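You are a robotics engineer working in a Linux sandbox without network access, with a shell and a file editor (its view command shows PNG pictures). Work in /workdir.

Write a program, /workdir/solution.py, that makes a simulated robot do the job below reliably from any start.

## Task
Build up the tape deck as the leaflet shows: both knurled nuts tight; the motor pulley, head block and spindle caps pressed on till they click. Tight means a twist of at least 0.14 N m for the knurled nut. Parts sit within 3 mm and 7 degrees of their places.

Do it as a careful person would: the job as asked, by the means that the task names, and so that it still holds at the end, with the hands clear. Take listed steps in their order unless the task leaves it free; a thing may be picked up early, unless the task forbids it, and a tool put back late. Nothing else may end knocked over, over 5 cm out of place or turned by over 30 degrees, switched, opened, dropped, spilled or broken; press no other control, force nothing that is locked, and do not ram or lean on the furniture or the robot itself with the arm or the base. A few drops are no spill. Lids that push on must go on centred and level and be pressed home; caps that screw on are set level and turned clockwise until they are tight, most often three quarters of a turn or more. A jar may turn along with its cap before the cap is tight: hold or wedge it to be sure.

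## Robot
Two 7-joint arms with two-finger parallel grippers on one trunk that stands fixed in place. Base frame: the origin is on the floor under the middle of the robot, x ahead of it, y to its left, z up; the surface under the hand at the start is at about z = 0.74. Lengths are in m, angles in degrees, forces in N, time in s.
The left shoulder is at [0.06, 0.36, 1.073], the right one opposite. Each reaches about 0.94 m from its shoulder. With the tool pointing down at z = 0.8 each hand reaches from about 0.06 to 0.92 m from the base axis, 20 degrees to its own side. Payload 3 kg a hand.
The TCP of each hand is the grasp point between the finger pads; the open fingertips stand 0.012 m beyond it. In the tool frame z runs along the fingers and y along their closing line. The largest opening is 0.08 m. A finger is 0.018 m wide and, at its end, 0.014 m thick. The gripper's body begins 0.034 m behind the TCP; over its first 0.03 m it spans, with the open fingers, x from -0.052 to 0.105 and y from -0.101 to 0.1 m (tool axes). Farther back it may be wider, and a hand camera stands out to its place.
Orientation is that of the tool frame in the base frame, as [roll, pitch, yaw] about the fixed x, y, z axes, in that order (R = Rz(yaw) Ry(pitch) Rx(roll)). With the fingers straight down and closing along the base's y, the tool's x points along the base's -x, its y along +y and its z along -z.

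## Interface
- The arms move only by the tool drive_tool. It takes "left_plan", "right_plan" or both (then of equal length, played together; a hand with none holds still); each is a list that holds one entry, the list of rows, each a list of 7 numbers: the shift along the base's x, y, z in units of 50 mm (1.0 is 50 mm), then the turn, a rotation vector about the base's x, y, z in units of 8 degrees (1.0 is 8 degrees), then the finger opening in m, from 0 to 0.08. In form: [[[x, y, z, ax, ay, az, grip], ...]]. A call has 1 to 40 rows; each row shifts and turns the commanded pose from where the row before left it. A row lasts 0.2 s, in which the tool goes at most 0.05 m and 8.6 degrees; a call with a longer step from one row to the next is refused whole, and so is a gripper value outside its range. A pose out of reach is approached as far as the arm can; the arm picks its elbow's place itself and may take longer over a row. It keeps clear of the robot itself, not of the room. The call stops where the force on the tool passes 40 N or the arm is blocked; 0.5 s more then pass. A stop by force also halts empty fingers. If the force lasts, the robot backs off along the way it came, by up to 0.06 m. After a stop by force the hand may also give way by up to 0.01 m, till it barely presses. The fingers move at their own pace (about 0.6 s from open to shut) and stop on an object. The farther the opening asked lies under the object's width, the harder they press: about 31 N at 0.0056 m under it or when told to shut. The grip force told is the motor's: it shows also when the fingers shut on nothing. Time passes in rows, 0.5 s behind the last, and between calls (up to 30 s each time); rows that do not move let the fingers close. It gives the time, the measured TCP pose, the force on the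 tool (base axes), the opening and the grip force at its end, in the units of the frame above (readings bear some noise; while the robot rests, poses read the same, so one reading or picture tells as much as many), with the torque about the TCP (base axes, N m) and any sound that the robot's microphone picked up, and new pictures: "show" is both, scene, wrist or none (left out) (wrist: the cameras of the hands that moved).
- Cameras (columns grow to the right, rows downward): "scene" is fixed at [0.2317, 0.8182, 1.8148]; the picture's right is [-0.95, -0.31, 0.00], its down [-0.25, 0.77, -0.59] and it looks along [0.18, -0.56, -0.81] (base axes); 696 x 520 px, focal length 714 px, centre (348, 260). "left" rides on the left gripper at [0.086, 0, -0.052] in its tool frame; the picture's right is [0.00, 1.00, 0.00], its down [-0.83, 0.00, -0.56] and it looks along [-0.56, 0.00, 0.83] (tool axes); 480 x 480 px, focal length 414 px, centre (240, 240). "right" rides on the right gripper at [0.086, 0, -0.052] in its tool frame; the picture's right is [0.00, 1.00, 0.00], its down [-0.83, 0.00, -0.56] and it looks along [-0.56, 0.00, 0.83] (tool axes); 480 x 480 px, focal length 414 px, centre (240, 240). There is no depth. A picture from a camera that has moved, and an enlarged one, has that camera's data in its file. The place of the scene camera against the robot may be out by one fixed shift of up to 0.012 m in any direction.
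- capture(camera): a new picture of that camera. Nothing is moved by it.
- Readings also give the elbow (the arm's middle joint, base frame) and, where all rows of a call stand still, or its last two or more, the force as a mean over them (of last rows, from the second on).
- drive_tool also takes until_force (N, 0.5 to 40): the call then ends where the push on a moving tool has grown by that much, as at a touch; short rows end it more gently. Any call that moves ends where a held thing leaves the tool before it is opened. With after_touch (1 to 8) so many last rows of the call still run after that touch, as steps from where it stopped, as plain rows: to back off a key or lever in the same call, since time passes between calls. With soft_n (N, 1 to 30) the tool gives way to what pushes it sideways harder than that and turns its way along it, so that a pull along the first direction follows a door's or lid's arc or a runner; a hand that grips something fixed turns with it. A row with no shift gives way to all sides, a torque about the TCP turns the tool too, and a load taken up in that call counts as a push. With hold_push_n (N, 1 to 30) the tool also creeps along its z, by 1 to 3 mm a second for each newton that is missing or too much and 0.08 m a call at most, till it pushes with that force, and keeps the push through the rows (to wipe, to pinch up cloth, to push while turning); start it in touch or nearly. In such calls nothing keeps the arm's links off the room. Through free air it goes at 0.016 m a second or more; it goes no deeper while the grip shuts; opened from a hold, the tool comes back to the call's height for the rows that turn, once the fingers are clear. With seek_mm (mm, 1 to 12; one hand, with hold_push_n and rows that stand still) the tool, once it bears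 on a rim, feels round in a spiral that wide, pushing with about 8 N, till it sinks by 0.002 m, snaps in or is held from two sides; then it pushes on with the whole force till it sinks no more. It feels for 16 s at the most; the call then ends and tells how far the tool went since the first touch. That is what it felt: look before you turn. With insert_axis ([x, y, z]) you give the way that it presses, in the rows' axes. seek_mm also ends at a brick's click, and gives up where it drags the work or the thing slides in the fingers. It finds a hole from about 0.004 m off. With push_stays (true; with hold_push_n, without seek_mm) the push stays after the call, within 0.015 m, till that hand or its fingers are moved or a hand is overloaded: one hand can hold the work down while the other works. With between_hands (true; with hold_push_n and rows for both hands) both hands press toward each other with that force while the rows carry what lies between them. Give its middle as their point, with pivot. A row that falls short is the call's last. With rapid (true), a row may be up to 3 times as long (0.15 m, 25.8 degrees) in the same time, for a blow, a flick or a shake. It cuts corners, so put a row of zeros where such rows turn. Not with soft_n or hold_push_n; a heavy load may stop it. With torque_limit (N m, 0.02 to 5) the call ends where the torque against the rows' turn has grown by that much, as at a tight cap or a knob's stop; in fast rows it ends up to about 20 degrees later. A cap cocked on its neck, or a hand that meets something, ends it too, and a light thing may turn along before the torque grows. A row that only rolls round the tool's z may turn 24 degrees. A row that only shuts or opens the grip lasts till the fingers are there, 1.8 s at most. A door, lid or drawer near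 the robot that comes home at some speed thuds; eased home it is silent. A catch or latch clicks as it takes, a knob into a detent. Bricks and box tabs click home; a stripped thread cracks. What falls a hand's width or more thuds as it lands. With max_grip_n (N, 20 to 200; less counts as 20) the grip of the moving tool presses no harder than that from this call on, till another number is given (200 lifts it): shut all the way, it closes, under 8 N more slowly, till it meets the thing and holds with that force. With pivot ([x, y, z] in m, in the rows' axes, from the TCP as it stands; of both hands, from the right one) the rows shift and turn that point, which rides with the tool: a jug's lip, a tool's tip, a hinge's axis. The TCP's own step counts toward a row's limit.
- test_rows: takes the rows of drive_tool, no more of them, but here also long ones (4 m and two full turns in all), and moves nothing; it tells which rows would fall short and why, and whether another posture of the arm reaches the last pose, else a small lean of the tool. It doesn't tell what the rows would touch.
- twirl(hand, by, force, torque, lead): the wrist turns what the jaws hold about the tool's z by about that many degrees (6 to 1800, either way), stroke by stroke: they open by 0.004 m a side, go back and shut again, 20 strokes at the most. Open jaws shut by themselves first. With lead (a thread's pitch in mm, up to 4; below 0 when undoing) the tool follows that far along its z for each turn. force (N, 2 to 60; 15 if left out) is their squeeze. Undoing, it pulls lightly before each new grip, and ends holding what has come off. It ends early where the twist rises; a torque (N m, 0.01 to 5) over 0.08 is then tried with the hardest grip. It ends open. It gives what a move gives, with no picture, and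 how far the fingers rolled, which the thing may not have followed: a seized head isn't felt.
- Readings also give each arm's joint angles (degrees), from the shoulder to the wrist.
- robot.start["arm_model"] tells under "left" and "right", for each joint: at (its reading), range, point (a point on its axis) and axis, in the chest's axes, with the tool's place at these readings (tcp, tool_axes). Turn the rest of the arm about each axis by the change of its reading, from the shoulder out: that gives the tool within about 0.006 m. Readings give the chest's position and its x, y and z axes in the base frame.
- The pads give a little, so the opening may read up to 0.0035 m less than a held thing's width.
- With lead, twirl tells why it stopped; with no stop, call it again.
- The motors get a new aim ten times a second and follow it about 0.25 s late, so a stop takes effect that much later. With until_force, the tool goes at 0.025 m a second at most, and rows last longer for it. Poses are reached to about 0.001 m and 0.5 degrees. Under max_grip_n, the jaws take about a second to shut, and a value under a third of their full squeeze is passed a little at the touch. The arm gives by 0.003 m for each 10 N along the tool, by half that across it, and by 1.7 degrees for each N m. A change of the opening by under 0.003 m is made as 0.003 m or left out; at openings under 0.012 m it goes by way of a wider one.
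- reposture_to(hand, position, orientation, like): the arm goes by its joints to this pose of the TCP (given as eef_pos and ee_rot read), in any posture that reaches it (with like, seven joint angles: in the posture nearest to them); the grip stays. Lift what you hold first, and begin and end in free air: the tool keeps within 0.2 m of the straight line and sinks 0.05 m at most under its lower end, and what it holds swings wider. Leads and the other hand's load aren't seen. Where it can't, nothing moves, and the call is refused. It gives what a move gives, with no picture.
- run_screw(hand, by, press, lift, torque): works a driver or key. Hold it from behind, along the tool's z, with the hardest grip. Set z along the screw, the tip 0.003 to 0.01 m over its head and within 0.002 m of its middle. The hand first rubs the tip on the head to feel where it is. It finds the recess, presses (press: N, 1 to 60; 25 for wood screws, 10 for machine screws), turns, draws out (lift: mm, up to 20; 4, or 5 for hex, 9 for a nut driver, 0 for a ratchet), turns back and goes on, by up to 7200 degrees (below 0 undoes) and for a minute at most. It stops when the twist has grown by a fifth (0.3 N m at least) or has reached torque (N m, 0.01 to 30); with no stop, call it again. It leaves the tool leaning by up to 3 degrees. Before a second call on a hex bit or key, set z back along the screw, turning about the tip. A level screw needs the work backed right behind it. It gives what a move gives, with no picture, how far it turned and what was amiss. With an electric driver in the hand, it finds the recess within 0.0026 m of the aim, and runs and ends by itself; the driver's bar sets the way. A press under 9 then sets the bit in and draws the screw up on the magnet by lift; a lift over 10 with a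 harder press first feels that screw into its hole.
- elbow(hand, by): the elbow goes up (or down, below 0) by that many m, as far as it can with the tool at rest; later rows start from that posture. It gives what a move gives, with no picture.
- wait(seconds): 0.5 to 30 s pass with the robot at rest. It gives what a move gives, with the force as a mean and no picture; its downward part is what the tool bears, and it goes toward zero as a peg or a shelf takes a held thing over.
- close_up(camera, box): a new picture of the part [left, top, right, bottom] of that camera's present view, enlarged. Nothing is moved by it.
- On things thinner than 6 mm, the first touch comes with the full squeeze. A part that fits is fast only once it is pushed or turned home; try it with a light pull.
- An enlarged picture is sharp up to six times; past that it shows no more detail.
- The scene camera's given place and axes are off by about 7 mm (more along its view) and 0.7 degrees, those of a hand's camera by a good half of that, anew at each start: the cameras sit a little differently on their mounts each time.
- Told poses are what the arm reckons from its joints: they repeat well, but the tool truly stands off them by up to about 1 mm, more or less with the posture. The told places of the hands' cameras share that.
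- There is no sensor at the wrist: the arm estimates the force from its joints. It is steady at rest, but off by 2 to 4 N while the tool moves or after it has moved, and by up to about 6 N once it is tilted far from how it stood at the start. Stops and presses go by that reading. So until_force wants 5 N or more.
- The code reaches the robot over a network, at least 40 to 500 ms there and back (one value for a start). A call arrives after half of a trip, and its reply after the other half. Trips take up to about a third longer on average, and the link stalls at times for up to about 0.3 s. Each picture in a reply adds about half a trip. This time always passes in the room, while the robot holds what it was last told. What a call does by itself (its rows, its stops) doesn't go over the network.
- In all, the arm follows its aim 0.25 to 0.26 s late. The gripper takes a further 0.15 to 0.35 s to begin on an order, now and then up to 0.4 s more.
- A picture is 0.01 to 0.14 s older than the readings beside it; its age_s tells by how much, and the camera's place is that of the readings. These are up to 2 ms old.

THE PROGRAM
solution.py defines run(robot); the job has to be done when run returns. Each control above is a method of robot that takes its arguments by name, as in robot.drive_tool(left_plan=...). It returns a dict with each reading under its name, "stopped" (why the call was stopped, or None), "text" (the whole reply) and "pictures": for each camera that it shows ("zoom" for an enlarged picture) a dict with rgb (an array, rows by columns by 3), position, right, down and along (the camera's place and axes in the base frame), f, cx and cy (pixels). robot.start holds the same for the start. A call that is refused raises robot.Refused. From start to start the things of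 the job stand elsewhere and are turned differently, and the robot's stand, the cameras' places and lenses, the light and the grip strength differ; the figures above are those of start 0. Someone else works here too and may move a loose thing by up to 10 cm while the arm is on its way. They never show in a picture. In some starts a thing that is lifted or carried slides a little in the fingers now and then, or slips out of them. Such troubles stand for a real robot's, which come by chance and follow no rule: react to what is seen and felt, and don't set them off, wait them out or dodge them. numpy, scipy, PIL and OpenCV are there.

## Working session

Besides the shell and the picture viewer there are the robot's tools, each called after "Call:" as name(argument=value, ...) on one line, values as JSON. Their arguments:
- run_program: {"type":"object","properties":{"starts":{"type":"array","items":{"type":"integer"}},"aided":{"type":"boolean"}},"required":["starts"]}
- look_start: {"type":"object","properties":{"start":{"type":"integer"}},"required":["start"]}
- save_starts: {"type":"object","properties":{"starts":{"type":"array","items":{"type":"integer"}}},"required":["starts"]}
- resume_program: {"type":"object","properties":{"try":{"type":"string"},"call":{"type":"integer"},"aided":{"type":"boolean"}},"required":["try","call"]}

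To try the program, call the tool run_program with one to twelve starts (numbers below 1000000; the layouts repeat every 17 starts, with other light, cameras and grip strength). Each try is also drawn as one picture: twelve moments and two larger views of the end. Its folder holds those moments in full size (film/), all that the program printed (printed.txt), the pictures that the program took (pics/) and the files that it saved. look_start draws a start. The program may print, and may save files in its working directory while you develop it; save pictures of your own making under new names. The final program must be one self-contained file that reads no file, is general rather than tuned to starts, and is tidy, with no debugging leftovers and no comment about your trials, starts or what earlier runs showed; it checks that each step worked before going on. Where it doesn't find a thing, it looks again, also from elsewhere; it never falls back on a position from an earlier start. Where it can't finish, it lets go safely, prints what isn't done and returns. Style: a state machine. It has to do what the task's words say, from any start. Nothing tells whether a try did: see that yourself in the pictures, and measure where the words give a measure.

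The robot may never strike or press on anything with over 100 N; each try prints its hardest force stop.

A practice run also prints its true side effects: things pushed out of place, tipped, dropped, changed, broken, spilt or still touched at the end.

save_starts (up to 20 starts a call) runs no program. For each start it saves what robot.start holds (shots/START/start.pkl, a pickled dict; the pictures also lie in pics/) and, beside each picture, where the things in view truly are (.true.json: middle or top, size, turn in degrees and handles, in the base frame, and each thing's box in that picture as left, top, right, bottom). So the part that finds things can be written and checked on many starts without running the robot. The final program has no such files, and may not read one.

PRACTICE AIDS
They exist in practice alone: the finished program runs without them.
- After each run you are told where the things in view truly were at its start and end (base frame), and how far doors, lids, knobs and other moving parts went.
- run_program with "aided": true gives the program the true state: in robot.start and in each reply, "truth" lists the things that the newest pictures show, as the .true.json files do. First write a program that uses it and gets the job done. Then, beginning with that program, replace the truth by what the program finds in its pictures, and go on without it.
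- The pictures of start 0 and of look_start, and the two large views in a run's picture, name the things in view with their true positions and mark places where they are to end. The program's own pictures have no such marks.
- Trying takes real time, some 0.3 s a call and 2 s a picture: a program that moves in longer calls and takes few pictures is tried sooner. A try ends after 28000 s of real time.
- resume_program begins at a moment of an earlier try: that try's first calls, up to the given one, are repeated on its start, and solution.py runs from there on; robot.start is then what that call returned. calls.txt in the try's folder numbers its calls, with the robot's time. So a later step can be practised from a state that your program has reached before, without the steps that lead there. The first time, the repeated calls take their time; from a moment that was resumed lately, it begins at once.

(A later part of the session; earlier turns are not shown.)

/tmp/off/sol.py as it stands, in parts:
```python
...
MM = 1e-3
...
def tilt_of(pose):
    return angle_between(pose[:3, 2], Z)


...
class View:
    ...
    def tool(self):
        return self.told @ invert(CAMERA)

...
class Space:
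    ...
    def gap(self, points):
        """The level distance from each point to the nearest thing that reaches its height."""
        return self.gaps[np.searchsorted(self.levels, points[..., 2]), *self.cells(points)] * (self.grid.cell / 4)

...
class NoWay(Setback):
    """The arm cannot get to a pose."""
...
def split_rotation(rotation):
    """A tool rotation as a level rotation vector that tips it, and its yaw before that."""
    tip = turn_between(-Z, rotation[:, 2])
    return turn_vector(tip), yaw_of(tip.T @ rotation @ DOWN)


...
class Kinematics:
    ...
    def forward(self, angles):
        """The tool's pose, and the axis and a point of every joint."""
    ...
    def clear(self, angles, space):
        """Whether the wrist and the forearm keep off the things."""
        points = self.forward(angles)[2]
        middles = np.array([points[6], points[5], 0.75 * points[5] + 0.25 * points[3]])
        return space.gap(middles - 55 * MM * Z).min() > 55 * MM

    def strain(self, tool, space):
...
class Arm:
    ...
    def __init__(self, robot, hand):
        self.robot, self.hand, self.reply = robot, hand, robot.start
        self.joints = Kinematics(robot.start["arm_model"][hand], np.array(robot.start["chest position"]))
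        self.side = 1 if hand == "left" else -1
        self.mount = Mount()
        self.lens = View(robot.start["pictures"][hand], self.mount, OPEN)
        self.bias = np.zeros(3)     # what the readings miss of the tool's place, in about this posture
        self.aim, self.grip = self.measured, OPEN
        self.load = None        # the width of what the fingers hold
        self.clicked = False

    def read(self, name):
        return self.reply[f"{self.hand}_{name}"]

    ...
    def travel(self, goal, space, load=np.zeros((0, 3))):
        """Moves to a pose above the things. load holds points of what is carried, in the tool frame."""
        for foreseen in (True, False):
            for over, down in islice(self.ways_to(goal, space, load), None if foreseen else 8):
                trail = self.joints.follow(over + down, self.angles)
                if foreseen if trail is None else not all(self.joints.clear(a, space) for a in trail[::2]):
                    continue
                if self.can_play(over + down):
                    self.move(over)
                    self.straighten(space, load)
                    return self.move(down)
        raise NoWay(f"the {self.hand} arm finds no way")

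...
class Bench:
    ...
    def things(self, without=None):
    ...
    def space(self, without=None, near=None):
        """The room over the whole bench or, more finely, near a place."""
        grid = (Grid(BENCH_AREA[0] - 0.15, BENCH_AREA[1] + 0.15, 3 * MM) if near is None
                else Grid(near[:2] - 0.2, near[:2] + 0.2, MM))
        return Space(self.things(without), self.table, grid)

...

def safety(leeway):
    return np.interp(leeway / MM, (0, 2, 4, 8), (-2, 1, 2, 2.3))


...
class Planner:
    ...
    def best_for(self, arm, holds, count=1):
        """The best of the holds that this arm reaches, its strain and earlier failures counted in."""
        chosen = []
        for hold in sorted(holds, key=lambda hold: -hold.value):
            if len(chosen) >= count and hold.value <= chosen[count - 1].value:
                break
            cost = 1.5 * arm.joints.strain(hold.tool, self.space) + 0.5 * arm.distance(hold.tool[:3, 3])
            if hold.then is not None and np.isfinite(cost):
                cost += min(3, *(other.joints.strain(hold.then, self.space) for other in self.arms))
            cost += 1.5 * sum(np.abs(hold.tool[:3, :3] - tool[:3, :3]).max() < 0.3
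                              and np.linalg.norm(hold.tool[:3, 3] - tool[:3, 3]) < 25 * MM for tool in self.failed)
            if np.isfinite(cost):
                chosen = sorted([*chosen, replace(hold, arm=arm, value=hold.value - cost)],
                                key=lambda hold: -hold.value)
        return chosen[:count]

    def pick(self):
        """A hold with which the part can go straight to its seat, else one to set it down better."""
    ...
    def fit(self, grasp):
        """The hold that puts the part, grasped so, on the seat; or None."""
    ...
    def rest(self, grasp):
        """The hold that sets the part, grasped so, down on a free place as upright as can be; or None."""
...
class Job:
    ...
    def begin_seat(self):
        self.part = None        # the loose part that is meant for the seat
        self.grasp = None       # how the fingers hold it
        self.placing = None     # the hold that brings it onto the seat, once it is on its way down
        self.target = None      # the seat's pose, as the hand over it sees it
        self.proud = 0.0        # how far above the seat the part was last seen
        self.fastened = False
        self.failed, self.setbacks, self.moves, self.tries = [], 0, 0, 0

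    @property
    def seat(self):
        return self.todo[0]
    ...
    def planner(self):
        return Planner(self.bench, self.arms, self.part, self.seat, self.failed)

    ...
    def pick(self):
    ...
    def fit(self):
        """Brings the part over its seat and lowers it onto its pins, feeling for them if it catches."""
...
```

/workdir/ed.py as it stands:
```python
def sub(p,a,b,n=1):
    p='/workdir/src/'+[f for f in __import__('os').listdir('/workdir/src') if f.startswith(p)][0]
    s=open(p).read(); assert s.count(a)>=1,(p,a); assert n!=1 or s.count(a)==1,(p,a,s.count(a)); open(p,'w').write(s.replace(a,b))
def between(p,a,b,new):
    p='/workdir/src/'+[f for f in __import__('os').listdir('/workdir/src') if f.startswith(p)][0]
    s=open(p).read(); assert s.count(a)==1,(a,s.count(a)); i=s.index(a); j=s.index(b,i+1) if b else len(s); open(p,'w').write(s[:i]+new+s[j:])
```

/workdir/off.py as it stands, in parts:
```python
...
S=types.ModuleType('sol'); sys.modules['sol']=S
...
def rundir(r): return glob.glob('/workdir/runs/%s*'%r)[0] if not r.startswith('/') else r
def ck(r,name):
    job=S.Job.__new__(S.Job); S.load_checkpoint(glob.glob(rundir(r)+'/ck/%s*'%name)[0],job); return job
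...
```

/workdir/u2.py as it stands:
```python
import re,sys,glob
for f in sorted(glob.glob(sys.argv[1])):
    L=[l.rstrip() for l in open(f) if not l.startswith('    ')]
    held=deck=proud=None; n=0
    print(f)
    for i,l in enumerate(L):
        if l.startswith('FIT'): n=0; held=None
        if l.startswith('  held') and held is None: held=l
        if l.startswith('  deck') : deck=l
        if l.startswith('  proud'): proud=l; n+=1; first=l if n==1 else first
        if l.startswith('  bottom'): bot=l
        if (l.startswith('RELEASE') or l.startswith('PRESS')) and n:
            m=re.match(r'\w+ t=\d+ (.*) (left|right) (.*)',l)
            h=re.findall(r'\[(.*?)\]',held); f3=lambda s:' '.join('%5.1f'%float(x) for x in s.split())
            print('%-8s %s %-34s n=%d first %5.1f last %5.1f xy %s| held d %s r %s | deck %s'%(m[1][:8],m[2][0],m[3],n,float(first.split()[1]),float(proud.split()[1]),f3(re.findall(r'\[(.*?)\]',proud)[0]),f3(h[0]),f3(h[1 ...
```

```bash
cd /workdir; python - <<'EOF'
from ed import *
sub('g','''        """Whether the wrist and the forearm keep off the things."""
        points = self.forward(angles)[2]
        middles = np.array([points[6], points[5], 0.75 * points[5] + 0.25 * points[3]])
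        return space.gap(middles - 55 * MM * Z).min() > 55 * MM
''','''        """Whether the wrist and the forearm keep off the things and off the other arm's foot."""
        points = self.forward(angles)[2]
        middles = np.array([points[6], points[5], 0.75 * points[5] + 0.25 * points[3]])
        to_foot = np.linalg.norm(middles[:, :2] - self.shoulder[:2] * (1, -1), axis=1)
        return space.gap(middles - 55 * MM * Z).min() > 55 * MM and to_foot.min() > 0.22
''')
sub('g','''        self.clicked = False

    def read''','''        self.clicked = False
        self.dead_ends = []     # poses to which no way was found

    def read''')
sub('g','''        raise NoWay(f"the {self.hand} arm finds no way")''','''        self.dead_ends.append(goal)
        raise NoWay(f"the {self.hand} arm finds no way")''')
sub('i','''def safety(leeway):''','''def count_alike(tool, others, reach):
    return sum(np.abs(tool[:3, :3] - other[:3, :3]).max() < 0.3 and np.linalg.norm((tool - other)[:2, 3]) < reach
               for other in others)


def safety(leeway):''')
sub('i','''            cost += 1.5 * sum(np.abs(hold.tool[:3, :3] - tool[:3, :3]).max() < 0.3
                              and np.linalg.norm(hold.tool[:3, 3] - tool[:3, 3]) < 25 * MM for tool in self.failed)
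            if np.isfinite(cost):''','''            cost += 1.5 * count_alike(hold.tool, self.failed, 25 * MM)
            if np.isfinite(cost) and not count_alike(hold.tool, arm.dead_ends, 50 * MM):''')
sub('j','''        self.failed, self.setbacks, self.moves, self.tries = [], 0, 0, 0
''','''        self.failed, self.setbacks, self.moves, self.tries = [], 0, 0, 0
        for arm in self.arms:
            arm.dead_ends.clear()
''')
EOF
cat > u4.py <<'EOF'
from off import *
for run,name in (('023_start61','0206'),('023_start67',None),('023_start52',None)):
    if name is None:
        call=None
        for l in open(rundir(run)+'/log.txt'):
            if l.startswith('    call'): call=int(l.split()[1])
            if l.startswith('TROUBLE'): break
        name='%04d_PICK'%call
    job=ck(run,name)
    for a in job.arms: a.dead_ends=[]
    pl=job.planner(); g=pl.pick(); f=pl.fit(g); r=f or pl.rest(g)
    d=lambda g:(g.arm.hand,int(np.arcsin(g.tool[2,0])/S.DEG),int(S.split_rotation(g.tool[:3,:3])[1]/S.DEG),g.tool[:3,3],round(g.value,1),int(S.tilt_of(g.tool@g.held)/S.DEG))
    print(run,name,job.part.kind.name,d(g),'fit' if f else 'rest',d(r))
EOF
python u4.py; cd runs; python ../u2.py '023*/log.txt' | cut -c1-220 | head -120
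```

```text
023_start61 0206 idler wheel ('left', 0, 0, array([ 0.271, -0.295,  0.774]), 12.9, 31) rest ('left', 29, -30, array([ 0.318, -0.259,  0.776]), 12.0, 1)
023_start67 0539_PICK guide roller ('left', -19, 171, array([ 0.265, -0.3  ,  0.758]), 12.1, 90) rest ('left', 52, 180, array([ 0.315, -0.215,  0.765]), 10.5, 17)
023_start52 0322_PICK knurled nut ('left', 39, -3, array([0.322, 0.387, 0.759]), 7.7, 90) rest ('left', 39, -90, array([0.489, 0.386, 0.768]), 6.5, 90)
023_start51/log.txt
motor pu l [ 39  22  -1 138   0  19  53]      n=1 first   1.2 last   1.2 xy  -0.4  -0.1| held d   0.0   0.0  -1.1 r   0.2   0.0 | deck   0.1  -0.6   0.2  -0.6
flywheel l [ 32  17  -3 141   2  21  -1]      n=1 first   0.6 last   0.6 xy   0.0  -0.1| held d  -0.2   0.0   0.3 r  -0.0   0.0 | deck   0.5  -0.0   0.1  -0.2
idler wh l [ 26  19   6 139  -5  20 -60]      n=2 first  21.3 last   0.8 xy   0.4   0.5| held d   0.1   0.2   0.2 r  -0.4   0.1 | deck   1.3   0.2   0.2  -0.6
head pla l [ 16  17  10 143  -9  19  11]      n=1 first  -0.1 last  -0.1 xy   0.6   0.0| held d   0.2   0.0   0.1 r   0.1  -0.1 | deck   0.5  -0.0   0.2   0.4
knurled  l [ 20  28   6 119  -6  32   3]      n=1 first   5.0 last   5.0 xy  -0.9   0.6| held d   0.1   0.0  -0.1 r   0.0  -0.0 | deck   0.7  -0.8  -0.1  -1.4
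knurled  l [  5   9  20 153 -10  18   8]      n=1 first   5.3 last   5.3 xy  -0.8   0.4| held d  -0.1   0.0   0.2 r  -0.1  -0.0 | deck   0.7  -0.1   0.2  -1.6
pinch ro l [ 25  16   1 141  -1  21 -65]      n=1 first   0.2 last   0.2 xy   0.4   0.1| held d   0.0   0.1   0.2 r   0.0  -0.0 | deck   1.3   0.1   0.2  -0.5
head blo l [ 16  22  10 130  -9  28 -78]      n=1 first   0.8 last   0.8 xy  -0.0   0.0| held d   0.1   0.1  -0.3 r  -0.2   0.0 | deck   1.5  -0.4   0.1  -1.5
guide ro r [ 33  39   4 100  -5  40   3]      n=1 first   0.8 last   0.8 xy  -0.7  -0.2| held d   0.1  -0.7  -1.6 r   0.0   0.0 | deck   0.2   0.0  -0.3  -0.1
guide ro r [ 39  30  16 118 -16  33  11]      n=2 first  21.6 last   1.3 xy  -0.5  -1.3| held d  -0.2  -0.8  -0.7 r   0.1  -0.0 | deck   0.2   0.7  -0.1  -0.5
reel tab r [ 24  31  12 114 -11  34   7]      n=1 first   2.3 last   2.3 xy  -1.1  -0.6| held d   0.1  -0.7   0.1 r  -0.0   0.0 | deck   0.4   0.4  -0.8   1.2
reel tab r [ 47  23   4 129  -3  27   3]      n=2 first  20.6 last   1.9 xy  -0.6  -1.6| held d   0.1  -0.9  -0.0 r   0.3  -0.0 | deck   0.1   0.8  -0.5  -1.7
spindle  r [ 32  29   4 115  -4  35   2]      n=1 first   0.8 last   0.8 xy   0.5   0.4| held d  -0.3  -0.7  -0.8 r   0.0  -0.0 | deck  -0.7   0.1   0.5  -0.3
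spindle  l [ 49   9  -7 149   3  20  -3]      n=1 first   0.8 last   0.8 xy   0.6  -0.1| held d  -0.1   0.1  -1.2 r  -0.0  -0.0 | deck  -0.2   0.2   0.4   0.9
023_start52/log.txt
motor pu r [ 54  35  -4 113   5  31   5]      n=1 first   1.5 last   1.5 xy  -0.3   0.3| held d   0.1  -0.5   0.1 r   0.1   0.0 | deck   0.2   0.4   0.4   0.0
flywheel l [ 33  13  -7 148   5  18  -3]      n=1 first   0.1 last   0.1 xy  -0.2   0.5| held d  -0.0   0.1   0.5 r   0.0   0.1 | deck  -0.1   0.2  -0.2   0.2
idler wh l [ 30  16   0 144   0  18 -48]      n=1 first   0.5 last   0.5 xy   0.4   0.5| held d  -0.3   0.2   0.5 r  -0.1   0.0 | deck   0.7   0.6   0.1  -0.9
head pla l [  13   15    7  145   -5   18 -157] n=2 first  14.5 last  -0.8 xy  -0.8   0.5| held d  -0.3   0.1   0.0 r   0.5  -0.4 | deck   2.4  -1.0   0.4  -3.0
knurled  r [43 52  4 75 -3 52  2]             n=2 first   9.9 last   4.7 xy  -0.8  -1.1| held d   0.0  -0.5  -0.7 r   0.1  -0.0 | deck   0.5   1.0   0.4  -5.1
knurled  l [ 20   5   5 159  -1  16   0]      n=2 first   9.9 last   4.5 xy  -0.1  -0.1| held d   0.2   0.1  -0.1 r  -0.1  -0.0 | deck  -0.2   0.7   0.5  -1.5
pinch ro l [  8  12  12 149  -8  18 -45]      n=2 first  19.3 last  -0.1 xy  -0.5   0.2| held d  -0.3   0.1   0.3 r   0.1  -0.0 | deck   0.6   1.0   0.2  -1.0
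head blo l [ 20  17   2 138  -1  23 -69]      n=1 first   0.3 last   0.3 xy   0.3   0.4| held d   0.1   0.1  -0.1 r   0.2   0.1 | deck   0.9   0.7  -0.3  -1.0
guide ro r [ 32  50  13  81 -14  50   8]      n=1 first   0.5 last   0.5 xy  -0.3  -0.3| held d   0.1  -0.5   0.0 r   0.0  -0.0 | deck  -0.0   0.4   0.4  -2.0
guide ro r [ 51  29   6 118  -6  31   6]      n=2 first  21.6 last   0.9 xy  -0.7  -0.9| held d  -0.3  -0.6  -1.2 r   0.1  -0.0 | deck  -0.2   1.3   0.5  -0.1
reel tab l [ 25  27   3 121  -3  31   2]      n=1 first   0.4 last   0.4 xy  -0.2   0.1| held d   0.1   0.1   0.3 r   0.0  -0.1 | deck  -0.9   0.1   0.5  -2.2
reel tab r [ 38  26  14 124 -12  30  11]      n=1 first   0.7 last   0.7 xy   0.2  -0.7| held d   0.0  -0.7   0.0 r   0.3  -0.0 | deck  -0.3   1.1   0.4   0.0
spindle  r [ 30  38  12  99 -10  42   6]      n=1 first   0.9 last   0.9 xy   0.4   0.7| held d  -0.4  -0.6  -0.7 r   0.1  -0.0 | deck  -0.4  -0.1   0.9   1.2
spindle  r [ 29  26  22 124 -18  32  15]      n=1 first   1.2 last   1.2 xy   0.2   0.3| held d  -0.2  -0.6  -0.5 r  -0.1  -0.0 | deck  -0.3   0.9   0.4   0.6
023_start54/log.txt
motor pu r [ 22  49  10  87 -11  44  17]      n=2 first  11.4 last   2.4 xy  -0.3  -0.4| held d  -0.1  -0.4   0.0 r   0.1  -0.0 | deck   0.3  -0.1  -0.1  -1.2
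flywheel r [ 16  38  11 103 -11  39   8]      n=1 first   0.2 last   0.2 xy   0.5  -0.3| held d  -0.0  -0.4  -0.0 r   0.1   0.1 | deck   0.5   0.2  -0.0  -1.2
idler wh r [ 14  45  17  94 -18  42  -5]      n=2 first  20.3 last   0.6 xy  -0.6  -0.3| held d   0.0  -0.3   0.2 r  -0.1   0.0 | deck   0.1   0.1   0.5  -0.5
head pla l [38 45 -1 91  1 44 12]             n=1 first  -1.0 last  -1.0 xy   0.2  -0.5| held d  -0.0   0.1   0.1 r   0.1   0.0 | deck  -0.1   0.3  -0.3  -4.6
knurled  l [ 40  31  -1 113   1  34   0]      n=1 first   5.2 last   5.2 xy  -0.8   0.3| held d   0.0   0.1   0.2 r   0.0  -0.0 | deck   0.6   0.2  -0.4  -2.9
knurled  l [ 25  62  18  59 -18  60   9]      n=2 first  10.4 last   5.1 xy  -0.0   1.4| held d  -0.1   0.1  -0.0 r   0.1  -0.0 | deck  -0.3  -0.4   0.2  -0.7
pinch ro l [ 25  48  14  84 -14  48 -53]      n=2 first  18.9 last  -0.0 xy   0.7  -0.2| held d  -0.2   0.1   0.2 r   0.2  -0.0 | deck  -0.9  -0.5   0.3 -11.6
head blo l [ 25  39  12 101 -10  39  18]      n=1 first   0.1 last   0.1 xy   0.8   0.1| held d  -0.2   0.5  -0.4 r  -1.2   0.0 | deck  -0.9  -0.4  -0.3  -9.8
guide ro r [ 35  31   4 114  -3  33   1]      n=2 first  22.0 last   1.5 xy  -1.1  -1.2| held d  -0.1  -0.4  -0.4 r  -0.0  -0.0 | deck  -0.1  -0.1  -0.5  -9.4
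guide ro r [ 10  51  16  79 -17  50   7]      n=2 first  19.4 last   0.3 xy  -1.0  -0.4| held d  -0.1  -0.4  -0.4 r   0.1  -0.0 | deck  -0.8  -1.3   0.4  -7.1
reel tab r [35 40  4 98 -3 41  1]             n=1 first   1.2 last   1.2 xy  -0.5   0.3| held d  -0.1  -0.5   0.3 r   0.1  -0.0 | deck  -0.1  -0.3  -0.0  -6.1
reel tab r [26 55  1 69 -1 54  3]             n=2 first  34.2 last   0.2 xy   0.3  -0.9| held d   0.1  -0.4   0.2 r   0.1  -0.0 | deck  -0.9  -0.9   0.3  -9.2
spindle  r [30 39 10 98 -9 43  4]             n=1 first   1.2 last   1.2 xy   0.5   0.5| held d  -0.4  -0.4  -0.5 r   0.1  -0.0 | deck  -0.2  -0.2   0.3  -5.6
spindle  r [22 55  7 68 -7 56  5]             n=1 first   0.3 last   0.3 xy   1.2   0.2| held d  -0.2  -0.4  -0.3 r  -0.1   0.0 | deck  -0.8  -1.0   0.8  -9.3
023_start55/log.txt
motor pu r [ 43  43   3  97  -3  39 -20]      n=1 first   1.7 last   1.7 xy  -0.0  -0.2| held d  -0.3   0.4  -0.1 r   0.1  -0.0 | deck  -0.3  -0.2  -0.4  -2.1
flywheel l [ 27  28   3 121  -3  30   5]      n=1 first   0.6 last   0.6 xy  -0.2   0.3| held d  -0.4  -0.3   0.3 r   0.1   0.0 | deck  -0.1   0.7   0.0   0.1
idler wh l [ 29  25   0 129  -1  24 -20]      n=2 first  20.7 last   0.3 xy  -0.5   0.6| held d  -0.1  -0.4   0.2 r   0.5   0.0 | deck  -0.3   0.7   0.2  -2.0
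head pla l [ 29  28   3 122  -3  29  60]      n=1 first  -0.6 last  -0.6 xy   0.3   0.6| held d  -0.2  -0.3   0.1 r   0.1  -0.1 | deck  -0.0  -0.2   0.1  -3.6
knurled  l [ 21  23  18 130 -15  28  12]      n=2 first  10.8 last   5.6 xy  -0.9   0.8| held d   0.0  -0.2  -0.1 r  -0.0  -0.0 | deck   0.2   0.1  -0.3  -0.5
knurled  l [ 20  32   6 111  -6  35   5]      n=2 first  10.2 last   5.4 xy  -0.3   0.7| held d  -0.1  -0.3   0.1 r   0.1  -0.0 | deck  -0.7   0.4   0.0  -4.6
pinch ro l [ 17  30  14 118 -13  32  -4]      n=2 first  19.6 last   0.4 xy  -0.4  -0.2| held d  -0.1  -0.2  -0.2 r  -0.1  -0.0 | deck  -0.9   0.2   0.2  -2.1
head blo r [ 31  30  10 117  -9  33 -65]      n=1 first   0.7 last   0.7 xy   0.1  -0.1| held d   0.0   0.4  -0.0 r   0.2   0.1 | deck  -0.8  -1.1  -0.4  -6.1
guide ro r [ 37  22  10 131  -8  26   4]      n=2 first  19.7 last   0.4 xy  -0.3  -0.9| held d   0.2   0.4  -0.3 r  -0.1  -0.0 | deck  -1.1  -0.9   0.1  -8.2
guide ro l [ 26  31  -3 114   3  34   0]      n=1 first   0.3 last   0.3 xy  -0.3  -0.1| held d   0.3  -0.2  -0.4 r  -0.2  -0.0 | deck  -0.7   0.6   0.3  -6.8
reel tab r [ 39  28  12 120 -11  32  10]      n=1 first   0.7 last   0.7 xy  -0.1  -0.5| held d   0.1   0.3   0.1 r   0.2  -0.0 | deck  -1.2  -0.5  -0.1  -4.9
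reel tab r [ 37  51  11  78 -11  50   8]      n=2 first  34.6 last   0.5 xy  -0.8  -0.1| held d  -0.0   0.3  -0.1 r   0.2  -0.0 | deck  -1.5  -0.1  -0.0  -7.9
spindle  r [ 30  28  21 120 -17  34   9]      n=1 first   1.1 last   1.1 xy   0.2   0.6| held d  -0.3   0.4   0.2 r  -0.0  -0.0 | deck  -1.4  -0.6  -0.0  -4.7
spindle  r [47 49 -2 79  2 50  0]             n=1 first   0.9 last   0.9 xy   0.4   0.4| held d  -0.5   0.4  -0.7 r  -0.1  -0.0 | deck  -1.5   0.1   0.2  -5.4
023_start58/log.txt
motor pu l [ 40  33 -11 114  10  33  -4]      n=1 first   1.9 last   1.9 xy  -0.4  -0.7| held d  -0.1  -1.3   0.1 r   0.6  -0.0 | deck  -1.3  -1.4   0.1  -0.6
flywheel r [ 29  34  14 110 -14  36   7]      n=1 first   1.0 last   1.0 xy  -0.0  -0.1| held d  -0.1   0.8   0.3 r  -0.5  -0.0 | deck   0.2  -0.3  -0.3   0.4
idler wh l [ 37  30  -6 119  12  29  -1]      n=2 first  20.0 last   0.9 xy  -0.3   0.4| held d  -0.0  -0.3   0.4 r  -3.0   0.0 | deck  -1.4  -1.7   0.5  -0.3
head pla l [ 17  24  13 131 -12  25 -52]      n=1 first   0.3 last   0.3 xy   0.5  -0.3| held d  -0.1  -1.2  -0.1 r   0.1   0.0 | deck  -2.0  -0.2   0.4   1.5
knurled  l [ 18  17   3 140  -2  22  -3]      n=2 first  10.5 last   5.5 xy  -1.0   0.0| held d   0.2  -1.1  -0.1 r  -0.1   0.0 | deck  -1.0  -1.8  -0.0  -2.6
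knurled  l [ 34  26   4 122  -3  30   3]      n=2 first  10.4 last   5.1 xy   0.6  -0.3| held d  -0.1  -1.1   0.7 r  -0.2   0.0 | deck  -1.8  -1.4   0.3  -1.1
pinch ro l [ 20  22  11 130 -12  27  31]      n=2 first  20.0 last   0.5 xy  -0.1   0.2| held d  -0.2  -1.4   0.1 r   0.7   0.0 | deck  -1.5  -1.6   0.4  -3.7
head blo r [ 79  46 -37  99  37  45  26]      n=2 first   6.6 last   0.5 xy   0.4  -0.5| held d  -0.1   0.5   0.4 r   0.3   1.8 | deck   0.7  -0.2  -0.3  -2.4
guide ro l [  0  22  16 133 -14  26  11]      n=2 first  22.9 last   2.2 xy  -2.2   0.3| held d  -0.4  -1.3  -1.2 r   0.5  -0.1 | deck  -0.8  -2.0  -0.2  -1.2
guide ro r [ 31  29   3 117  -2  33   3]      n=1 first   0.4 last   0.4 xy  -0.2  -0.3| held d   0.3   0.7  -0.7 r  -0.1   0.0 | deck  -0.1  -0.2  -0.1  -0.1
reel tab l [ 13  28   5 119  -4  31   4]      n=1 first   1.2 last   1.2 xy  -1.1   0.1| held d  -0.1  -1.0   0.5 r  -0.3  -0.0 | deck  -0.9  -2.1   0.6   2.4
reel tab r [ 30  37   3 103  -3  39   3]      n=1 first   1.1 last   1.1 xy  -0.4   0.4| held d   0.1   0.7   0.1 r  -0.2  -0.0 | deck   0.1  -0.6  -0.4  -0.4
spindle  r [37 56  9 66 -9 57  5]             n=1 first   1.3 last   1.3 xy   0.7   1.0| held d  -0.5   0.7  -1.1 r  -0.2   0.0 | deck   0.3  -1.0   0.3   1.5
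spindle  r [ 24  36  10 103  -8  40   5]      n=1 first   1.4 last   1.4 xy   0.2   0.5| held d  -0.5   0.6  -1.1 r   0.2   0.0 | deck  -0.1  -0.6  -0.0  -1.2
023_start59/log.txt
motor pu r [ 34  42   5  98  -5  38 -10]      n=2 first  10.3 last   1.5 xy  -0.3  -0.1| held d  -0.2  -0.6   0.3 r  -0.4  -0.0 | deck   0.3   0.6  -0.2   0.4
flywheel r [38 47  7 86 -6 46  5]             n=1 first   0.7 last   0.7 xy   0.3  -0.3| held d   0.1  -0.5   0.1 r  -0.3   0.1 | deck   0.2   0.6  -0.3  -0.2
idler wh l [ 25  29   1 121  -2  28 -38]      n=2 first  21.1 last   0.1 xy  -0.5   0.3| held d  -0.0  -0.1   0.2 r   0.6   0.1 | deck  -0.0   0.5  -0.1  -0.8
head pla l [  12   27    9  125   -9   28 -143] n=1 first  -1.0 last  -1.0 xy   0.2   0.3| held d   0.1   0.1   0.2 r   0.1  -0.1 | deck  -0.3  -0.2  -0.3  -2.8
knurled  l [ 14  35   3 106  -3  38   2]      n=2 first   9.8 last   5.2 xy  -1.1   0.2| held d   0.2   0.1  -0.1 r  -0.0  -0.0 | deck   0.4   0.7  -0.7  -4.4
knurled  l [ 19  17   6 138  -4  23   3]      n=2 first   9.4 last   4.2 xy  -0.6  -0.2| held d  -0.0   0.1  -0.1 r  -0.1  -0.0 | deck  -0.4   0.7   0.3  -4.8
pinch ro l [ 20  23   1 128  -2  26 -38]      n=1 first  -0.4 last  -0.4 xy  -0.2   0.6| held d   0.0   0.1   0.2 r   0.1  -0.0 | deck  -0.5   0.7  -0.1  -4.7
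head blo l [  11   30    9  116   -9   32 -145] n=1 first  -0.5 last  -0.5 xy  -0.2  -0.2| held d   0.0   0.1   0.2 r   0.5  -0.0 | deck  -0.3   0.3  -0.2  -1.9
guide ro l [  5  43  17  94 -16  44   8]      n=2 first  20.4 last   0.6 xy  -1.4   0.3| held d   0.2   0.2  -0.7 r  -0.2  -0.0 | deck  -0.3   0.6  -1.0  -2.7
guide ro r [ 45  32   1 112  -1  35   0]      n=1 first   0.5 last   0.5 xy  -0.2  -0.2| held d   0.3  -0.7  -0.2 r  -0.0  -0.0 | deck  -0.2   0.7  -0.3  -0.6
reel tab r [33 54  1 71 -1 53  1]             n=2 first  13.1 last   1.4 xy  -0.8   0.2| held d   0.1  -0.6  -0.9 r  -0.2  -0.0 | deck  -0.2   0.7  -0.5   1.5
reel tab r [ 32  31   8 114  -8  34   4]      n=2 first  11.0 last   0.8 xy  -0.7  -1.1| held d   0.2  -0.6   0.2 r  -0.2  -0.1 | deck  -0.2   0.7  -0.5  -2.6
spindle  r [28 54  8 71 -8 55  5]             n=1 first   1.1 last   1.1 xy   0.7   0.5| held d  -0.3  -0.8  -1.3 r   0.1  -0.0 | deck  -0.5   0.7  -0.2  -0.7
spindle  r [ 21  31  20 114 -17  37   9]      n=1 first   1.3 last   1.3 xy   1.1   0.7| held d  -0.3  -0.8  -0.9 r   0.3  -0.0 | deck  -0.2   0.1  -0.0  -1.5
023_start61/log.txt
motor pu r [ 33  28  10 125 -11  26 -27]      n=1 first   1.3 last   1.3 xy   0.0  -0.0| held d   0.1  -0.1  -0.3 r   0.3  -0.0 | deck   0.0   0.6   0.2  -1.0
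flywheel l [ 50  29  -7 119   6  31  -2]      n=1 first  -0.5 last  -0.5 xy  -0.1   0.0| held d   0.1   0.4   0.4 r   0.2   0.1 | deck  -0.1   0.3  -0.2   1.0
023_start62/log.txt
motor pu r [ 20  35  10 110 -11  35   8]      n=1 first   2.1 last   2.1 xy   0.6   0.5| held d  -0.1   0.1   0.2 r  -0.2  -0.0 | deck   0.1   0.9   0.9  -0.4
flywheel l [ 51  32 -10 113   9  34 -11]      n=1 first  -0.3 last  -0.3 xy  -0.1   0.5| held d  -0.1  -0.4   0.0 r   0.1   0.0 | deck   0.2  -0.1  -0.1  -2.8
idler wh l [ 34  38   4 104  -4  36  26]      n=1 first  -0.3 last  -0.3 xy  -0.1   0.2| held d   0.2  -0.4   0.4 r   0.1   0.1 | deck   0.0  -0.2   0.0  -0.2
head pla l [ 31  31   8 117  -8  31 -44]      n=1 first  -0.8 last  -0.8 xy  -0.4  -0.1| held d   0.1  -0.4   0.1 r   0.1  -0.0 | deck   0.7   0.9   0.1  -5.7
knurled  l [ 35  23  -1 129   0  28  -2]      n=2 first  10.6 last   5.2 xy  -0.9  -0.2| held d  -0.0  -0.4  -0.0 r   0.1   0.0 | deck   0.6  -0.0  -0.5  -6.0
knurled  r [ 27  21   1 132   0  26   0]      n=2 first  10.7 last   5.3 xy  -0.5  -0.4| held d  -0.0   0.0   0.1 r   0.2  -0.0 | deck  -0.2   0.9   0.8   0.3
pinch ro l [ 40  30   2 116  -2  33  23]      n=1 first  -0.3 last  -0.3 xy  -0.1   0.4| held d   0.2  -0.4   0.5 r   0.2  -0.0 | deck  -0.6   0.4  -0.1  -5.3
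head blo l [  19   29   17  120  -14   32 -133] n=1 first   0.4 last   0.4 xy   0.5  -0.3| held d   0.1  -0.4  -0.2 r   0.3  -0.1 | deck   0.9   0.7  -0.1  -3.8
guide ro r [ 28  41  16  97 -15  43  12]      n=1 first   1.4 last   1.4 xy  -0.7  -0.5| held d  -0.1  -0.0  -0.7 r   0.1  -0.0 | deck  -0.8   1.4   0.4  -2.3
guide ro r [ 10  24  13 127 -11  28   7]      n=1 first   0.1 last   0.1 xy   0.2  -0.2| held d   0.4   0.0  -0.4 r   0.0   0.0 | deck  -0.6   0.8   1.0  -1.4
reel tab r [ 22  45  17  90 -17  46  12]      n=1 first   1.1 last   1.1 xy  -0.3  -0.5| held d   0.1  -0.1   0.2 r   0.1   0.0 | deck  -0.7   0.9   0.9   2.5
reel tab r [  8  32  16 113 -15  35  10]      n=1 first   0.9 last   0.9 xy  -1.0  -0.3| held d  -0.0  -0.0   0.0 r   0.1  -0.0 | deck  -0.7   0.7   1.1   0.5
spindle  r [36 42  1 91 -2 45  4]             n=1 first   1.2 last   1.2 xy   0.5   0.7| held d  -0.2   0.0   0.2 r  -0.0   0.0 | deck  -0.9   0.7   1.0   0.8
spindle  r [ 20  30   4 114  -3  35   2]      n=1 first   1.2 last   1.2 xy   0.8  -0.0| held d  -0.2   0.0  -0.6 r  -0.0   0.0 | deck  -0.6   0.9   0.9  -2.3
023_start63/log.txt
motor pu l [ 25  37  -8 106   8  36 -49]      n=1 first   2.3 last   2.3 xy   0.0   0.1| held d  -0.1  -0.4  -0.1 r   0.3  -0.0 | deck  -0.0   0.9   0.2  -1.2
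flywheel l [ 12  38  12 102 -12  39   9]      n=1 first   0.4 last   0.4 xy   0.3   0.2| held d   0.3  -0.3   0.1 r   0.4   0.1 | deck   0.3   0.1  -0.1  -0.4
idler wh r [ 32  70  16  46 -16  66 -32]      n=2 first  20.1 last  -0.4 xy  -0.1  -0.3| held d  -0.3   0.4   0.2 r   1.1   0.1 | deck  -1.1  -0.3   0.5  -1.7
head pla l [ 26  36  -1 108   1  35  12]      n=1 first  -0.9 last  -0.9 xy   0.2   0.3| held d   0.2  -0.2   0.2 r   0.3   0.0 | deck   0.2   0.1   0.4   1.0
knurled  l [ 30  24  -3 127   2  28  -1]      n=1 first   5.2 last   5.2 xy  -0.1  -0.1| held d   0.3  -0.2   0.3 r   0.1  -0.0 | deck   0.3   0.2   0.1   0.2
knurled  l [ 13  46  12  86 -12  47   3]      n=2 first   9.5 last   5.0 xy  -0.2   0.5| held d   0.2  -0.3   3.8 r   0.5  -0.0 | deck   0.2   0.2  -0.0   1.1
pinch ro l [ 17  38   8 102  -8  39 -71]      n=1 first  -0.4 last  -0.4 xy   0.2   0.3| held d   0.2  -0.2   0.2 r  -0.1  -0.0 | deck  -0.3   0.8   0.2   2.7
head blo l [  21   30    3  116   -3   33 -164] n=2 first   6.9 last   0.2 xy  -0.1   0.0| held d   0.1  -0.3   0.6 r  -0.4  -0.0 | deck   0.6   1.0   0.2  -0.4
guide ro l [ 18  20   3 135  -3  24   3]      n=2 first  21.3 last   0.6 xy  -1.1  -0.1| held d  -0.1  -0.2  -0.6 r  -0.0  -0.0 | deck  -0.1   0.4   0.5  -0.2
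guide ro l [ 28  51 -12  78  13  51  -4]      n=1 first   1.2 last   1.2 xy  -0.2   0.1| held d  -0.2  -0.2  -0.6 r  -0.1  -0.0 | deck   0.4   0.5  -0.2   0.5
reel tab l [ 13  22   2 130  -2  26   1]      n=1 first   1.0 last   1.0 xy  -0.5   0.4| held d   0.0  -0.3   0.1 r   0.2   0.0 | deck   0.0   0.4   0.1  -0.3
```

```bash
cd /workdir; cat src/h_bench.py; cat > u5.py <<'EOF'
import sys,glob,re,collections
for d in sorted(glob.glob('/workdir/runs/%s*'%sys.argv[1])):
    L=[l.rstrip() for l in open(d+'/log.txt')]
    st=collections.Counter(l.split()[0] for l in L if l[:1].isupper() and ' t=' in l)
    t=[l for l in L if l[:1].isupper() and ' t=' in l][-1].split()[1]
    cpu=[l for l in L if l.startswith('    call')][-1]
    print(d.split('/')[-1],t,cpu.strip(),{k:st[k] for k in ('SURVEY','PICK','SET_DOWN','FIT','PUSH','TIGHTEN','REVIEW') }, 'clicks',sum(('snap' in l or 'click' in l) and 'reply' in l for l in L), open(d+'/printed.txt').read().strip().splitlines()[-1][:70])
    cur=''
    for l in L:
        if l[:1].isupper() and ' t=' in l: cur=' '.join(l.split()[:4])
        f=l.split()
        if l.startswith('TROUBLE'): print('     ',cur,l[:150])
        if l.startswith('  check'):
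            v=[float(x) for x in re.findall(r'-?\d+\.?\d*(?:e-?\d+)?',l)]
            if v[0]<0.55 or v[1]<0.4 or (v[4]>1.7 and 'knurled' not in cur) or v[4]<-1.7: print('     ',cur,l)
        if l.startswith('  reply') and ('thud' in l or 'crack' in l or '40 N' in l): print('     ',cur,l[:200])
        if l.startswith(('  hover','  bottom','  held')) and (float(f[1])<0.5 or float(f[2])<0.25): print('     ',cur,l[:110])
EOF
python u5.py 023 | grep -v "finds no way"
```

```text
# ---------------------------------------------------------------- what is on the bench

BENCH_AREA = np.array([[0.2, -0.58], [0.95, 0.65]])
LIKELY = 0.06       # the least worth of a sighting that is more than chance


def best_fit(shape, poses, views, reaches, freedom, least, **options):
    """The best supported of the fits that start at these poses, if it is supported enough."""
    fits = [refine(shape, pose, views, np.array(reaches) * MM, freedom, **options) for pose in poses]
    return max((fit for fit in fits if fit.support >= least), key=lambda fit: fit.evidence, default=None)


def level_freedom(across, upward, yaw):
    return np.array([across * MM, across * MM, upward * MM, 1e-4, 1e-4, yaw * DEG])


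class Bench:
    """The deck as far as it is built up, the fixtures and the loose things."""

    def __init__(self):
        self.deck, self.assembly, self.filled = None, DECK, []
        self.leaflet, self.boards, self.plate_home = None, [], None
        self.loose = []
        self.blanks = []        # sightings that a closer look did not bear out

    @property
    def table(self):
        return TABLE if self.deck is None else self.deck[2, 3]

    def seat_pose(self, seat):
        return self.deck @ frame(None, seat.place)

    def build_up(self, seats):
        self.assembly, self.filled = DECK, list(seats)
        for seat in self.filled:
            self.assembly = self.assembly.joined(seat.kind.shape, seat.place)

    def blockers(self, without=None):
        """The large things that hide others."""
        return [(self.assembly, self.deck), *([(LEAFLET, self.leaflet)] if self.leaflet is not None else []),
                *((part.kind.shape, part.pose) for part in self.loose
                  if part.kind is PLATE and part is not without)]

    def things(self, without=None):
        if not self.boards:
            return [(UNSEEN, frame(None, TABLE * Z))]
        clutter = [(CLUTTER, pose @ frame(np.diag([1, np.sign(pose[1, 3] - self.deck[1, 3]), 1])))
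                   for _, pose in self.boards if without is None or self.remoteness(without.middle) < 0.1]
        return [*self.blockers(without), *self.boards, *clutter, *(
            (part.kind.shape, part.pose) for part in self.loose
            if part.kind is not PLATE and part is not without and not part.spare)]

    def space(self, without=None, near=None):
        """The room over the whole bench or, more finely, near a place."""
        grid = (Grid(BENCH_AREA[0] - 0.15, BENCH_AREA[1] + 0.15, 3 * MM) if near is None
                else Grid(near[:2] - 0.2, near[:2] + 0.2, MM))
        return Space(self.things(without), self.table, grid)

    def remoteness(self, place):
        """How far a place is from the nearest board."""
        return min(np.linalg.norm(np.maximum(np.abs(apply(invert(pose), place)[:2]) - (0.155, 0.085), 0))
                   for _, pose in self.boards)

    def grounds(self, spot, radius):
        """The heights of the surfaces that a part may lie on near a spot, the nearest first."""
        tops = [(self.deck, (127, 85), DECK_TOP), *((pose, (155, 85), BOARD_TOP) for _, pose in self.boards)]
        if any(seat.kind is PLATE for seat in self.filled):
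            tops.insert(0, (self.deck @ frame(None, (0, -47 * MM, 0)), (98, 22), DECK_TOP + 27))
        heights = [next((top for pose, half, top in tops if (np.abs(
            apply(invert(pose), np.r_[spot[:2], 0] + radius * way)[:2]) < np.array(half) * MM).all()), 0)
            for way in (0 * X, X, Y, -X, -Y)]
        return [self.table + height * MM for height in dict.fromkeys(heights)]

    def find_deck(self, views):
        poses = [shifted(pose, -DECK_TOP * MM * Z) for pose in find_rectangles(
            views, BENCH_AREA, self.table + DECK_TOP * MM, (125.6, 84.2), 4)] + [self.deck] * (self.deck is not None)
        fit = best_fit(self.assembly, poses, views, (10, 7, 4, 2, 1), level_freedom(10, 2, 2), 0.35, slack=4 * MM)
        if fit is None:
            raise Setback("the deck is not in sight")
        self.deck = frame(fit.pose[:3, :3], (*fit.pose[:2, 3], self.table))

    def calibrate(self, views, mounts):
        """Fits the deck to all views at once, and with it how these cameras sit."""
        fit = best_fit(self.assembly, [self.deck], views, (10, 7, 5, 3, 2, 1.5, 1, 1, 0.7),
                       level_freedom(10, 0.4, 2), 0.45, slack=0.7 * MM, mounts=mounts)
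        if fit is None:
            raise Setback("the pictures of the deck do not agree")
        note("calibrated", fit.support, fit.pose[:3, 3], [twist_between(frame(), m.error) * 1e3 for m in mounts])  #D
        self.deck = fit.pose

    def deck_in(self, view, blockers):
        """The deck's pose as one view has it."""
        fit = best_fit(self.assembly, [self.deck], [view], (4, 3, 2, 1.5, 1, 0.7), level_freedom(2, 0.6, 0.4),
                       0.4, blockers=blockers, slack=0.05 * MM)
        if fit is None:
            raise Surprise("the deck is not where it was")
        note("  deck", fit.support, fit.length, twist_between(self.deck, fit.pose)[[0, 1, 2, 5]] * 1e3)  #D
        show("deck", view, self.assembly, fit.pose)  #D
        return fit.pose

    def empty_seats(self, views):
        """The seats in sight on which no view has their part."""
        empty = []
        for seat in SEATS:
            others = Bench()
            others.build_up(other for other in SEATS if other is not seat)
            pose, blockers = self.seat_pose(seat), [(others.assembly, self.deck)]
            sightings = [locate(seat.kind, pose, [view], blockers, level_freedom(1.5, 0.5, 1)) for view in views]
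            note("  review", seat.kind.name, [(seen.support, seen.colour, seen.length) for seen in sightings])  #D
            sightings = [seen for seen in sightings if seen.length > 20 * MM]
            if sightings and not any(seen.support > 0.4 and seen.colour > 0.3 for seen in sightings):
                empty.append(seat)
        return empty

    def find_leaflet(self, views):
        """Its foot is a long edge behind the deck that ends on both sides."""
        strokes = [(-0.21 * Y, 0.21 * Y, 1), (0.22 * Y, 0.28 * Y, -1.5), (-0.28 * Y, -0.22 * Y, -1.5)]
        x, y = self.deck[:2, 3]
        feet = find_figures(views, np.array([[x + 0.05, y - 0.25], [1.05, y + 0.25]]), self.table, strokes,
                            np.arange(-30, 30) * DEG, 4)
        fit = best_fit(LEAFLET, [foot @ LEAFLET_LEAN for foot in feet], views, (12, 6, 3, 2, 1.5),
                       (0.01, 0.02, 0.0005, 0.02, 0.02, 0.03), 0.5, blockers=self.blockers()[:1])
        if fit is not None:
            self.leaflet = fit.pose

    def find_plate(self, views):
        """On its bars, or else flat on a board, the table or the deck."""
        for height in (BOARD_TOP + 12, BOARD_TOP - 5, DECK_TOP + 8):
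            poses = [shifted(pose, -PLATE_TOP * MM * Z) for pose in find_rectangles(
                views, BENCH_AREA, self.table + (height + PLATE_TOP) * MM, (98, 22), 4)]
            plates = [examine(PLATE, pose, views_of(pose[:3, 3], views, (), 4), self.blockers(),
                              (0.01, 0.01, 0.006, 0.1, 0.1, 0.1), (7, 5, 3, 2, 1))
                      for pose in poses if views_of(pose[:3, 3], views, (), 4)]
            plate = max(plates, key=lambda plate: plate.worth, default=None)
            if plate and plate.support > 0.5 and plate.colour > 0.5:
                self.loose.append(plate)
                return

    def find_boards(self, views):
        """The board that the plate came on has the bars."""
        poses = [shifted(pose, -BOARD_TOP * MM * Z) for pose in find_rectangles(
            views, BENCH_AREA, self.table + BOARD_TOP * MM, (155, 85), 10) if pose[0, 0] > 0.7]
        found = []
        while len(found) < 2:
            fit = best_fit(PLAIN_BOARD, poses, views, (5, 3, 2, 1, 1), level_freedom(10, 0.5, 2), 0.42,
                           blockers=self.blockers())
            if fit is None:
                raise Setback("the boards are not in sight")
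            found.append(fit.pose)
            poses = [pose for pose in poses if np.linalg.norm(pose[:2, 3] - fit.pose[:2, 3]) > 0.17]
        found.sort(key=lambda pose: -np.linalg.norm(pose[:3, 3] - self.plate_home))
        self.boards = list(zip(BOARDS, found))

    def is_on(self, part, seat):
        """Whether a part is on the pins of its seat."""
        x, y, z = apply(invert(self.seat_pose(seat)), part.middle) - part.kind.middle
        return np.hypot(x, y) < 3 * MM and z < seat.rise - 2 * MM and part.is_like(
            Sighting(seat.kind, self.seat_pose(seat)))

    def is_loose(self, sighting):
        return not any(sighting.overlaps(Sighting(seat.kind, self.seat_pose(seat))) for seat in self.filled)

    def identify(self, kinds, views, spot, radius):
        """Sightings of the loose thing at a spot, the best first."""
        blockers = self.blockers()
        first = recognise(kinds, views, spot, radius, self.grounds(spot, 0)[0], blockers, (6, 2))
        again = [sighting for best in first[:1] if best.worth > LIKELY / 2
                 for ground in self.grounds(best.middle, 12 * MM)
                 for sighting in recognise([best.kind], views, best.middle, 8 * MM, ground, blockers, (5, 5))]
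        return sorted(filter(self.is_loose, first + again), key=lambda sighting: -sighting.worth)

    def look_closer(self, part, views):
        """What close views show near a part, if anything, and whether that is beyond doubt."""
        blockers = self.blockers(without=part)
        if part.kind is PLATE:
            sightings = [examine(PLATE, part.pose @ frame(turn(yaw * Z)), views, blockers,
                                 (0.01, 0.01, 0.006, 0.1, 0.1, 0.1), (7, 5, 3, 2, 1)) for yaw in (0, np.pi)]
        else:
            sightings = [examine(part.kind, part.pose, views, blockers, ROUGH_FREEDOM),
                         *self.identify(SMALL_KINDS, views, part.middle, 18 * MM),
                         *(sighting for ground in self.grounds(part.middle, 12 * MM) for sighting in recognise(
                             [part.kind], views, part.middle, 18 * MM, ground, blockers, (12, 12)))]
        sightings = sorted(filter(self.is_loose, sightings), key=lambda sighting: -sighting.worth)
        note("  closer", len(views), [(s.support, s.colour) for s in sightings[:1]], [(s.kind.name[:6], int(s.tilt / DEG), int(s.worth * 1e3)) for s in sightings if s is sightings[0] or not s.is_like(sightings[0])][:4])  #D
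        if not sightings or not sightings[0].sure:
            return None, False
        best = sightings[0]
        return best, all(other.is_like(best) or other.worth < 0.9 * best.worth for other in sightings)

    def steadied(self, part, views):
        """The part's pose, fitted finely: stood square if it nearly does, and on what bears it."""
        kind, blockers = part.kind, self.blockers(without=part)
        blockers = [(shape, pose) for shape, pose in blockers if shape is not kind.shape]
        freedom = np.r_[np.full(3, 2 * MM), np.full(3, 8 * DEG)]
        pose = examine(kind, part.pose, views, blockers, freedom, (1.5, 1, 0.7, 0.5)).pose
        note("  fine", apply(pose, kind.middle) * 1e3, pose[:3, 2], "low", (apply(pose, kind.points)[:, 2].min() - self.table) * 1e3)  #D
        middle, rotation = apply(pose, kind.middle), pose[:3, :3]
        for axis in (rotation.T[2:] if kind.round else rotation.T):
            if abs(axis[2]) > np.cos(5 * DEG):
                rotation, freedom[3:5] = turn_between(axis, np.sign(axis[2]) * Z) @ rotation, 1e-4
        pose = frame(rotation, middle - rotation @ kind.middle)
        gaps = np.array(self.grounds(middle, kind.radius)) - apply(pose, kind.points)[:, 2].min()
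        if np.abs(gaps).min() < 2.5 * MM:
            pose, freedom[2] = shifted(pose, gaps[np.abs(gaps).argmin()] * Z), 0.05 * MM
        pose = examine(kind, pose, views, blockers, freedom, (1.5, 1, 0.7, 0.5)).pose
        for view in views: show("inspect", view, kind.shape, pose)  #D
        return pose

    def find_parts(self, views, wanted, thorough):
        """Looks for these kinds, one entry a part, wherever edges meet; if thorough, on the deck too."""
        kinds = [kind for kind in SMALL_KINDS if kind in wanted]
        middles = np.array([pose[:2, 3] for _, pose in self.boards])
        grid = Grid(middles.min(0) - (0.26, 0.32), middles.max(0) + (0.32, 0.22), 1.5 * MM)
        spots = busy_spots(views, grid, self.table + 15 * MM, self.blockers(), 45)
        if thorough:
            spots += [spot for top in (DECK_TOP, DECK_TOP + 27) for spot in busy_spots(
                views, Grid(self.deck[:2, 3] - 0.16, self.deck[:2, 3] + 0.16, 1.5 * MM),
                self.table + (top + 8) * MM, self.blockers(), 12)
                if abs(self.grounds(spot, 0)[0] - self.table - top * MM) < MM]
        found = []
        for spot in spots:
            if not any(part.covers(spot) and part.worth > 2 * LIKELY for part in found):
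                found += self.identify(kinds, views, spot, 20 * MM)[:1]
        for part in sorted(found, key=self.credit, reverse=True):
            if part.worth > LIKELY / 2 and not any(part.overlaps(other) for other in self.loose):
                part.spare = (part.worth < LIKELY
                              or sum(other.kind is part.kind for other in self.loose) >= wanted.count(part.kind))
                self.loose.append(part)

    def credit(self, part):
        """A sighting's worth, less for a far one and for one that came to nothing before."""
        blanks = sum(blank.kind is part.kind and blank.covers(part.middle) for blank in self.blanks)
        return part.worth / (1 + self.remoteness(part.middle) / 0.12) / (1 + blanks)

    def take_stock(self, views, wanted):
        self.loose, again = [], bool(self.boards)
        self.find_leaflet(views)
        if PLATE in wanted:
            self.find_plate(views)
        if self.plate_home is None:
            if not self.loose:
                raise Setback("the head plate is not in sight")
            self.plate_home = self.loose[0].middle
        self.find_boards(views)
        self.find_parts(views, wanted, thorough=again)
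023_start51 t=1280 call 627 cpu 127 {'SURVEY': 1, 'PICK': 16, 'SET_DOWN': 2, 'FIT': 16, 'PUSH': 0, 'TIGHTEN': 2, 'REVIEW': 1} clicks 4 The tape deck is built up.
023_start52 t=1527 call 877 cpu 231 {'SURVEY': 1, 'PICK': 25, 'SET_DOWN': 5, 'FIT': 19, 'PUSH': 0, 'TIGHTEN': 2, 'REVIEW': 1} clicks 4 The tape deck is built up.
023_start54 t=1320 call 678 cpu 157 {'SURVEY': 1, 'PICK': 19, 'SET_DOWN': 5, 'FIT': 19, 'PUSH': 0, 'TIGHTEN': 2, 'REVIEW': 1} clicks 4 The tape deck is built up.
023_start55 t=1416 call 712 cpu 184 {'SURVEY': 1, 'PICK': 20, 'SET_DOWN': 6, 'FIT': 20, 'PUSH': 0, 'TIGHTEN': 2, 'REVIEW': 1} clicks 4 The tape deck is built up.
023_start58 t=1158 call 617 cpu 117 {'SURVEY': 1, 'PICK': 15, 'SET_DOWN': 1, 'FIT': 15, 'PUSH': 0, 'TIGHTEN': 2, 'REVIEW': 1} clicks 4 The tape deck is built up.
023_start59 t=1282 call 704 cpu 174 {'SURVEY': 2, 'PICK': 17, 'SET_DOWN': 2, 'FIT': 16, 'PUSH': 0, 'TIGHTEN': 2, 'REVIEW': 1} clicks 4 The tape deck is built up.
      PICK t=120 motor pulley   hover 0.2323 0.1268 [ 1.076 -2.433 -0.277]
      PICK t=120 motor pulley TROUBLE the motor pulley has moved
      INSPECT t=134 motor pulley TROUBLE the motor pulley is not where it was seen
023_start61 t=590 call 604 cpu 122 {'SURVEY': 1, 'PICK': 18, 'SET_DOWN': 1, 'FIT': 3, 'PUSH': 0, 'TIGHTEN': 0, 'REVIEW': 0} clicks 1 Not done: idler wheel, head plate, knurled nut, knurled nut, pinch rol
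023_start62 t=1249 call 644 cpu 127 {'SURVEY': 1, 'PICK': 17, 'SET_DOWN': 3, 'FIT': 17, 'PUSH': 0, 'TIGHTEN': 2, 'REVIEW': 1} clicks 4 The tape deck is built up.
023_start63 t=1879 call 867 cpu 222 {'SURVEY': 2, 'PICK': 22, 'SET_DOWN': 7, 'FIT': 22, 'PUSH': 0, 'TIGHTEN': 2, 'REVIEW': 1} clicks 4 The tape deck is built up.
      FIT t=1037 pinch roller   reply left stopped in row 5 (left hand): the held thing left the tool; the commanded pose is now the measured one thud [759.327 310.691 869.91 ] 0
      FIT t=1037 pinch roller TROUBLE the part has slipped out of the fingers
023_start64 t=1302 call 701 cpu 148 {'SURVEY': 1, 'PICK': 17, 'SET_DOWN': 3, 'FIT': 17, 'PUSH': 0, 'TIGHTEN': 2, 'REVIEW': 1} clicks 4 The tape deck is built up.
023_start65 t=1355 call 722 cpu 168 {'SURVEY': 2, 'PICK': 17, 'SET_DOWN': 2, 'FIT': 16, 'PUSH': 0, 'TIGHTEN': 2, 'REVIEW': 1} clicks 4 The tape deck is built up.
      PICK t=329 idler wheel   hover 0.2644 0.7942 [-0.628 -3.056  0.201]
      PICK t=329 idler wheel TROUBLE the idler wheel has moved
      INSPECT t=342 idler wheel TROUBLE the idler wheel is not where it was seen
023_start67 t=1674 call 987 cpu 201 {'SURVEY': 1, 'PICK': 21, 'SET_DOWN': 15, 'FIT': 25, 'PUSH': 0, 'TIGHTEN': 2, 'REVIEW': 1} clicks 4 The tape deck is built up.
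```

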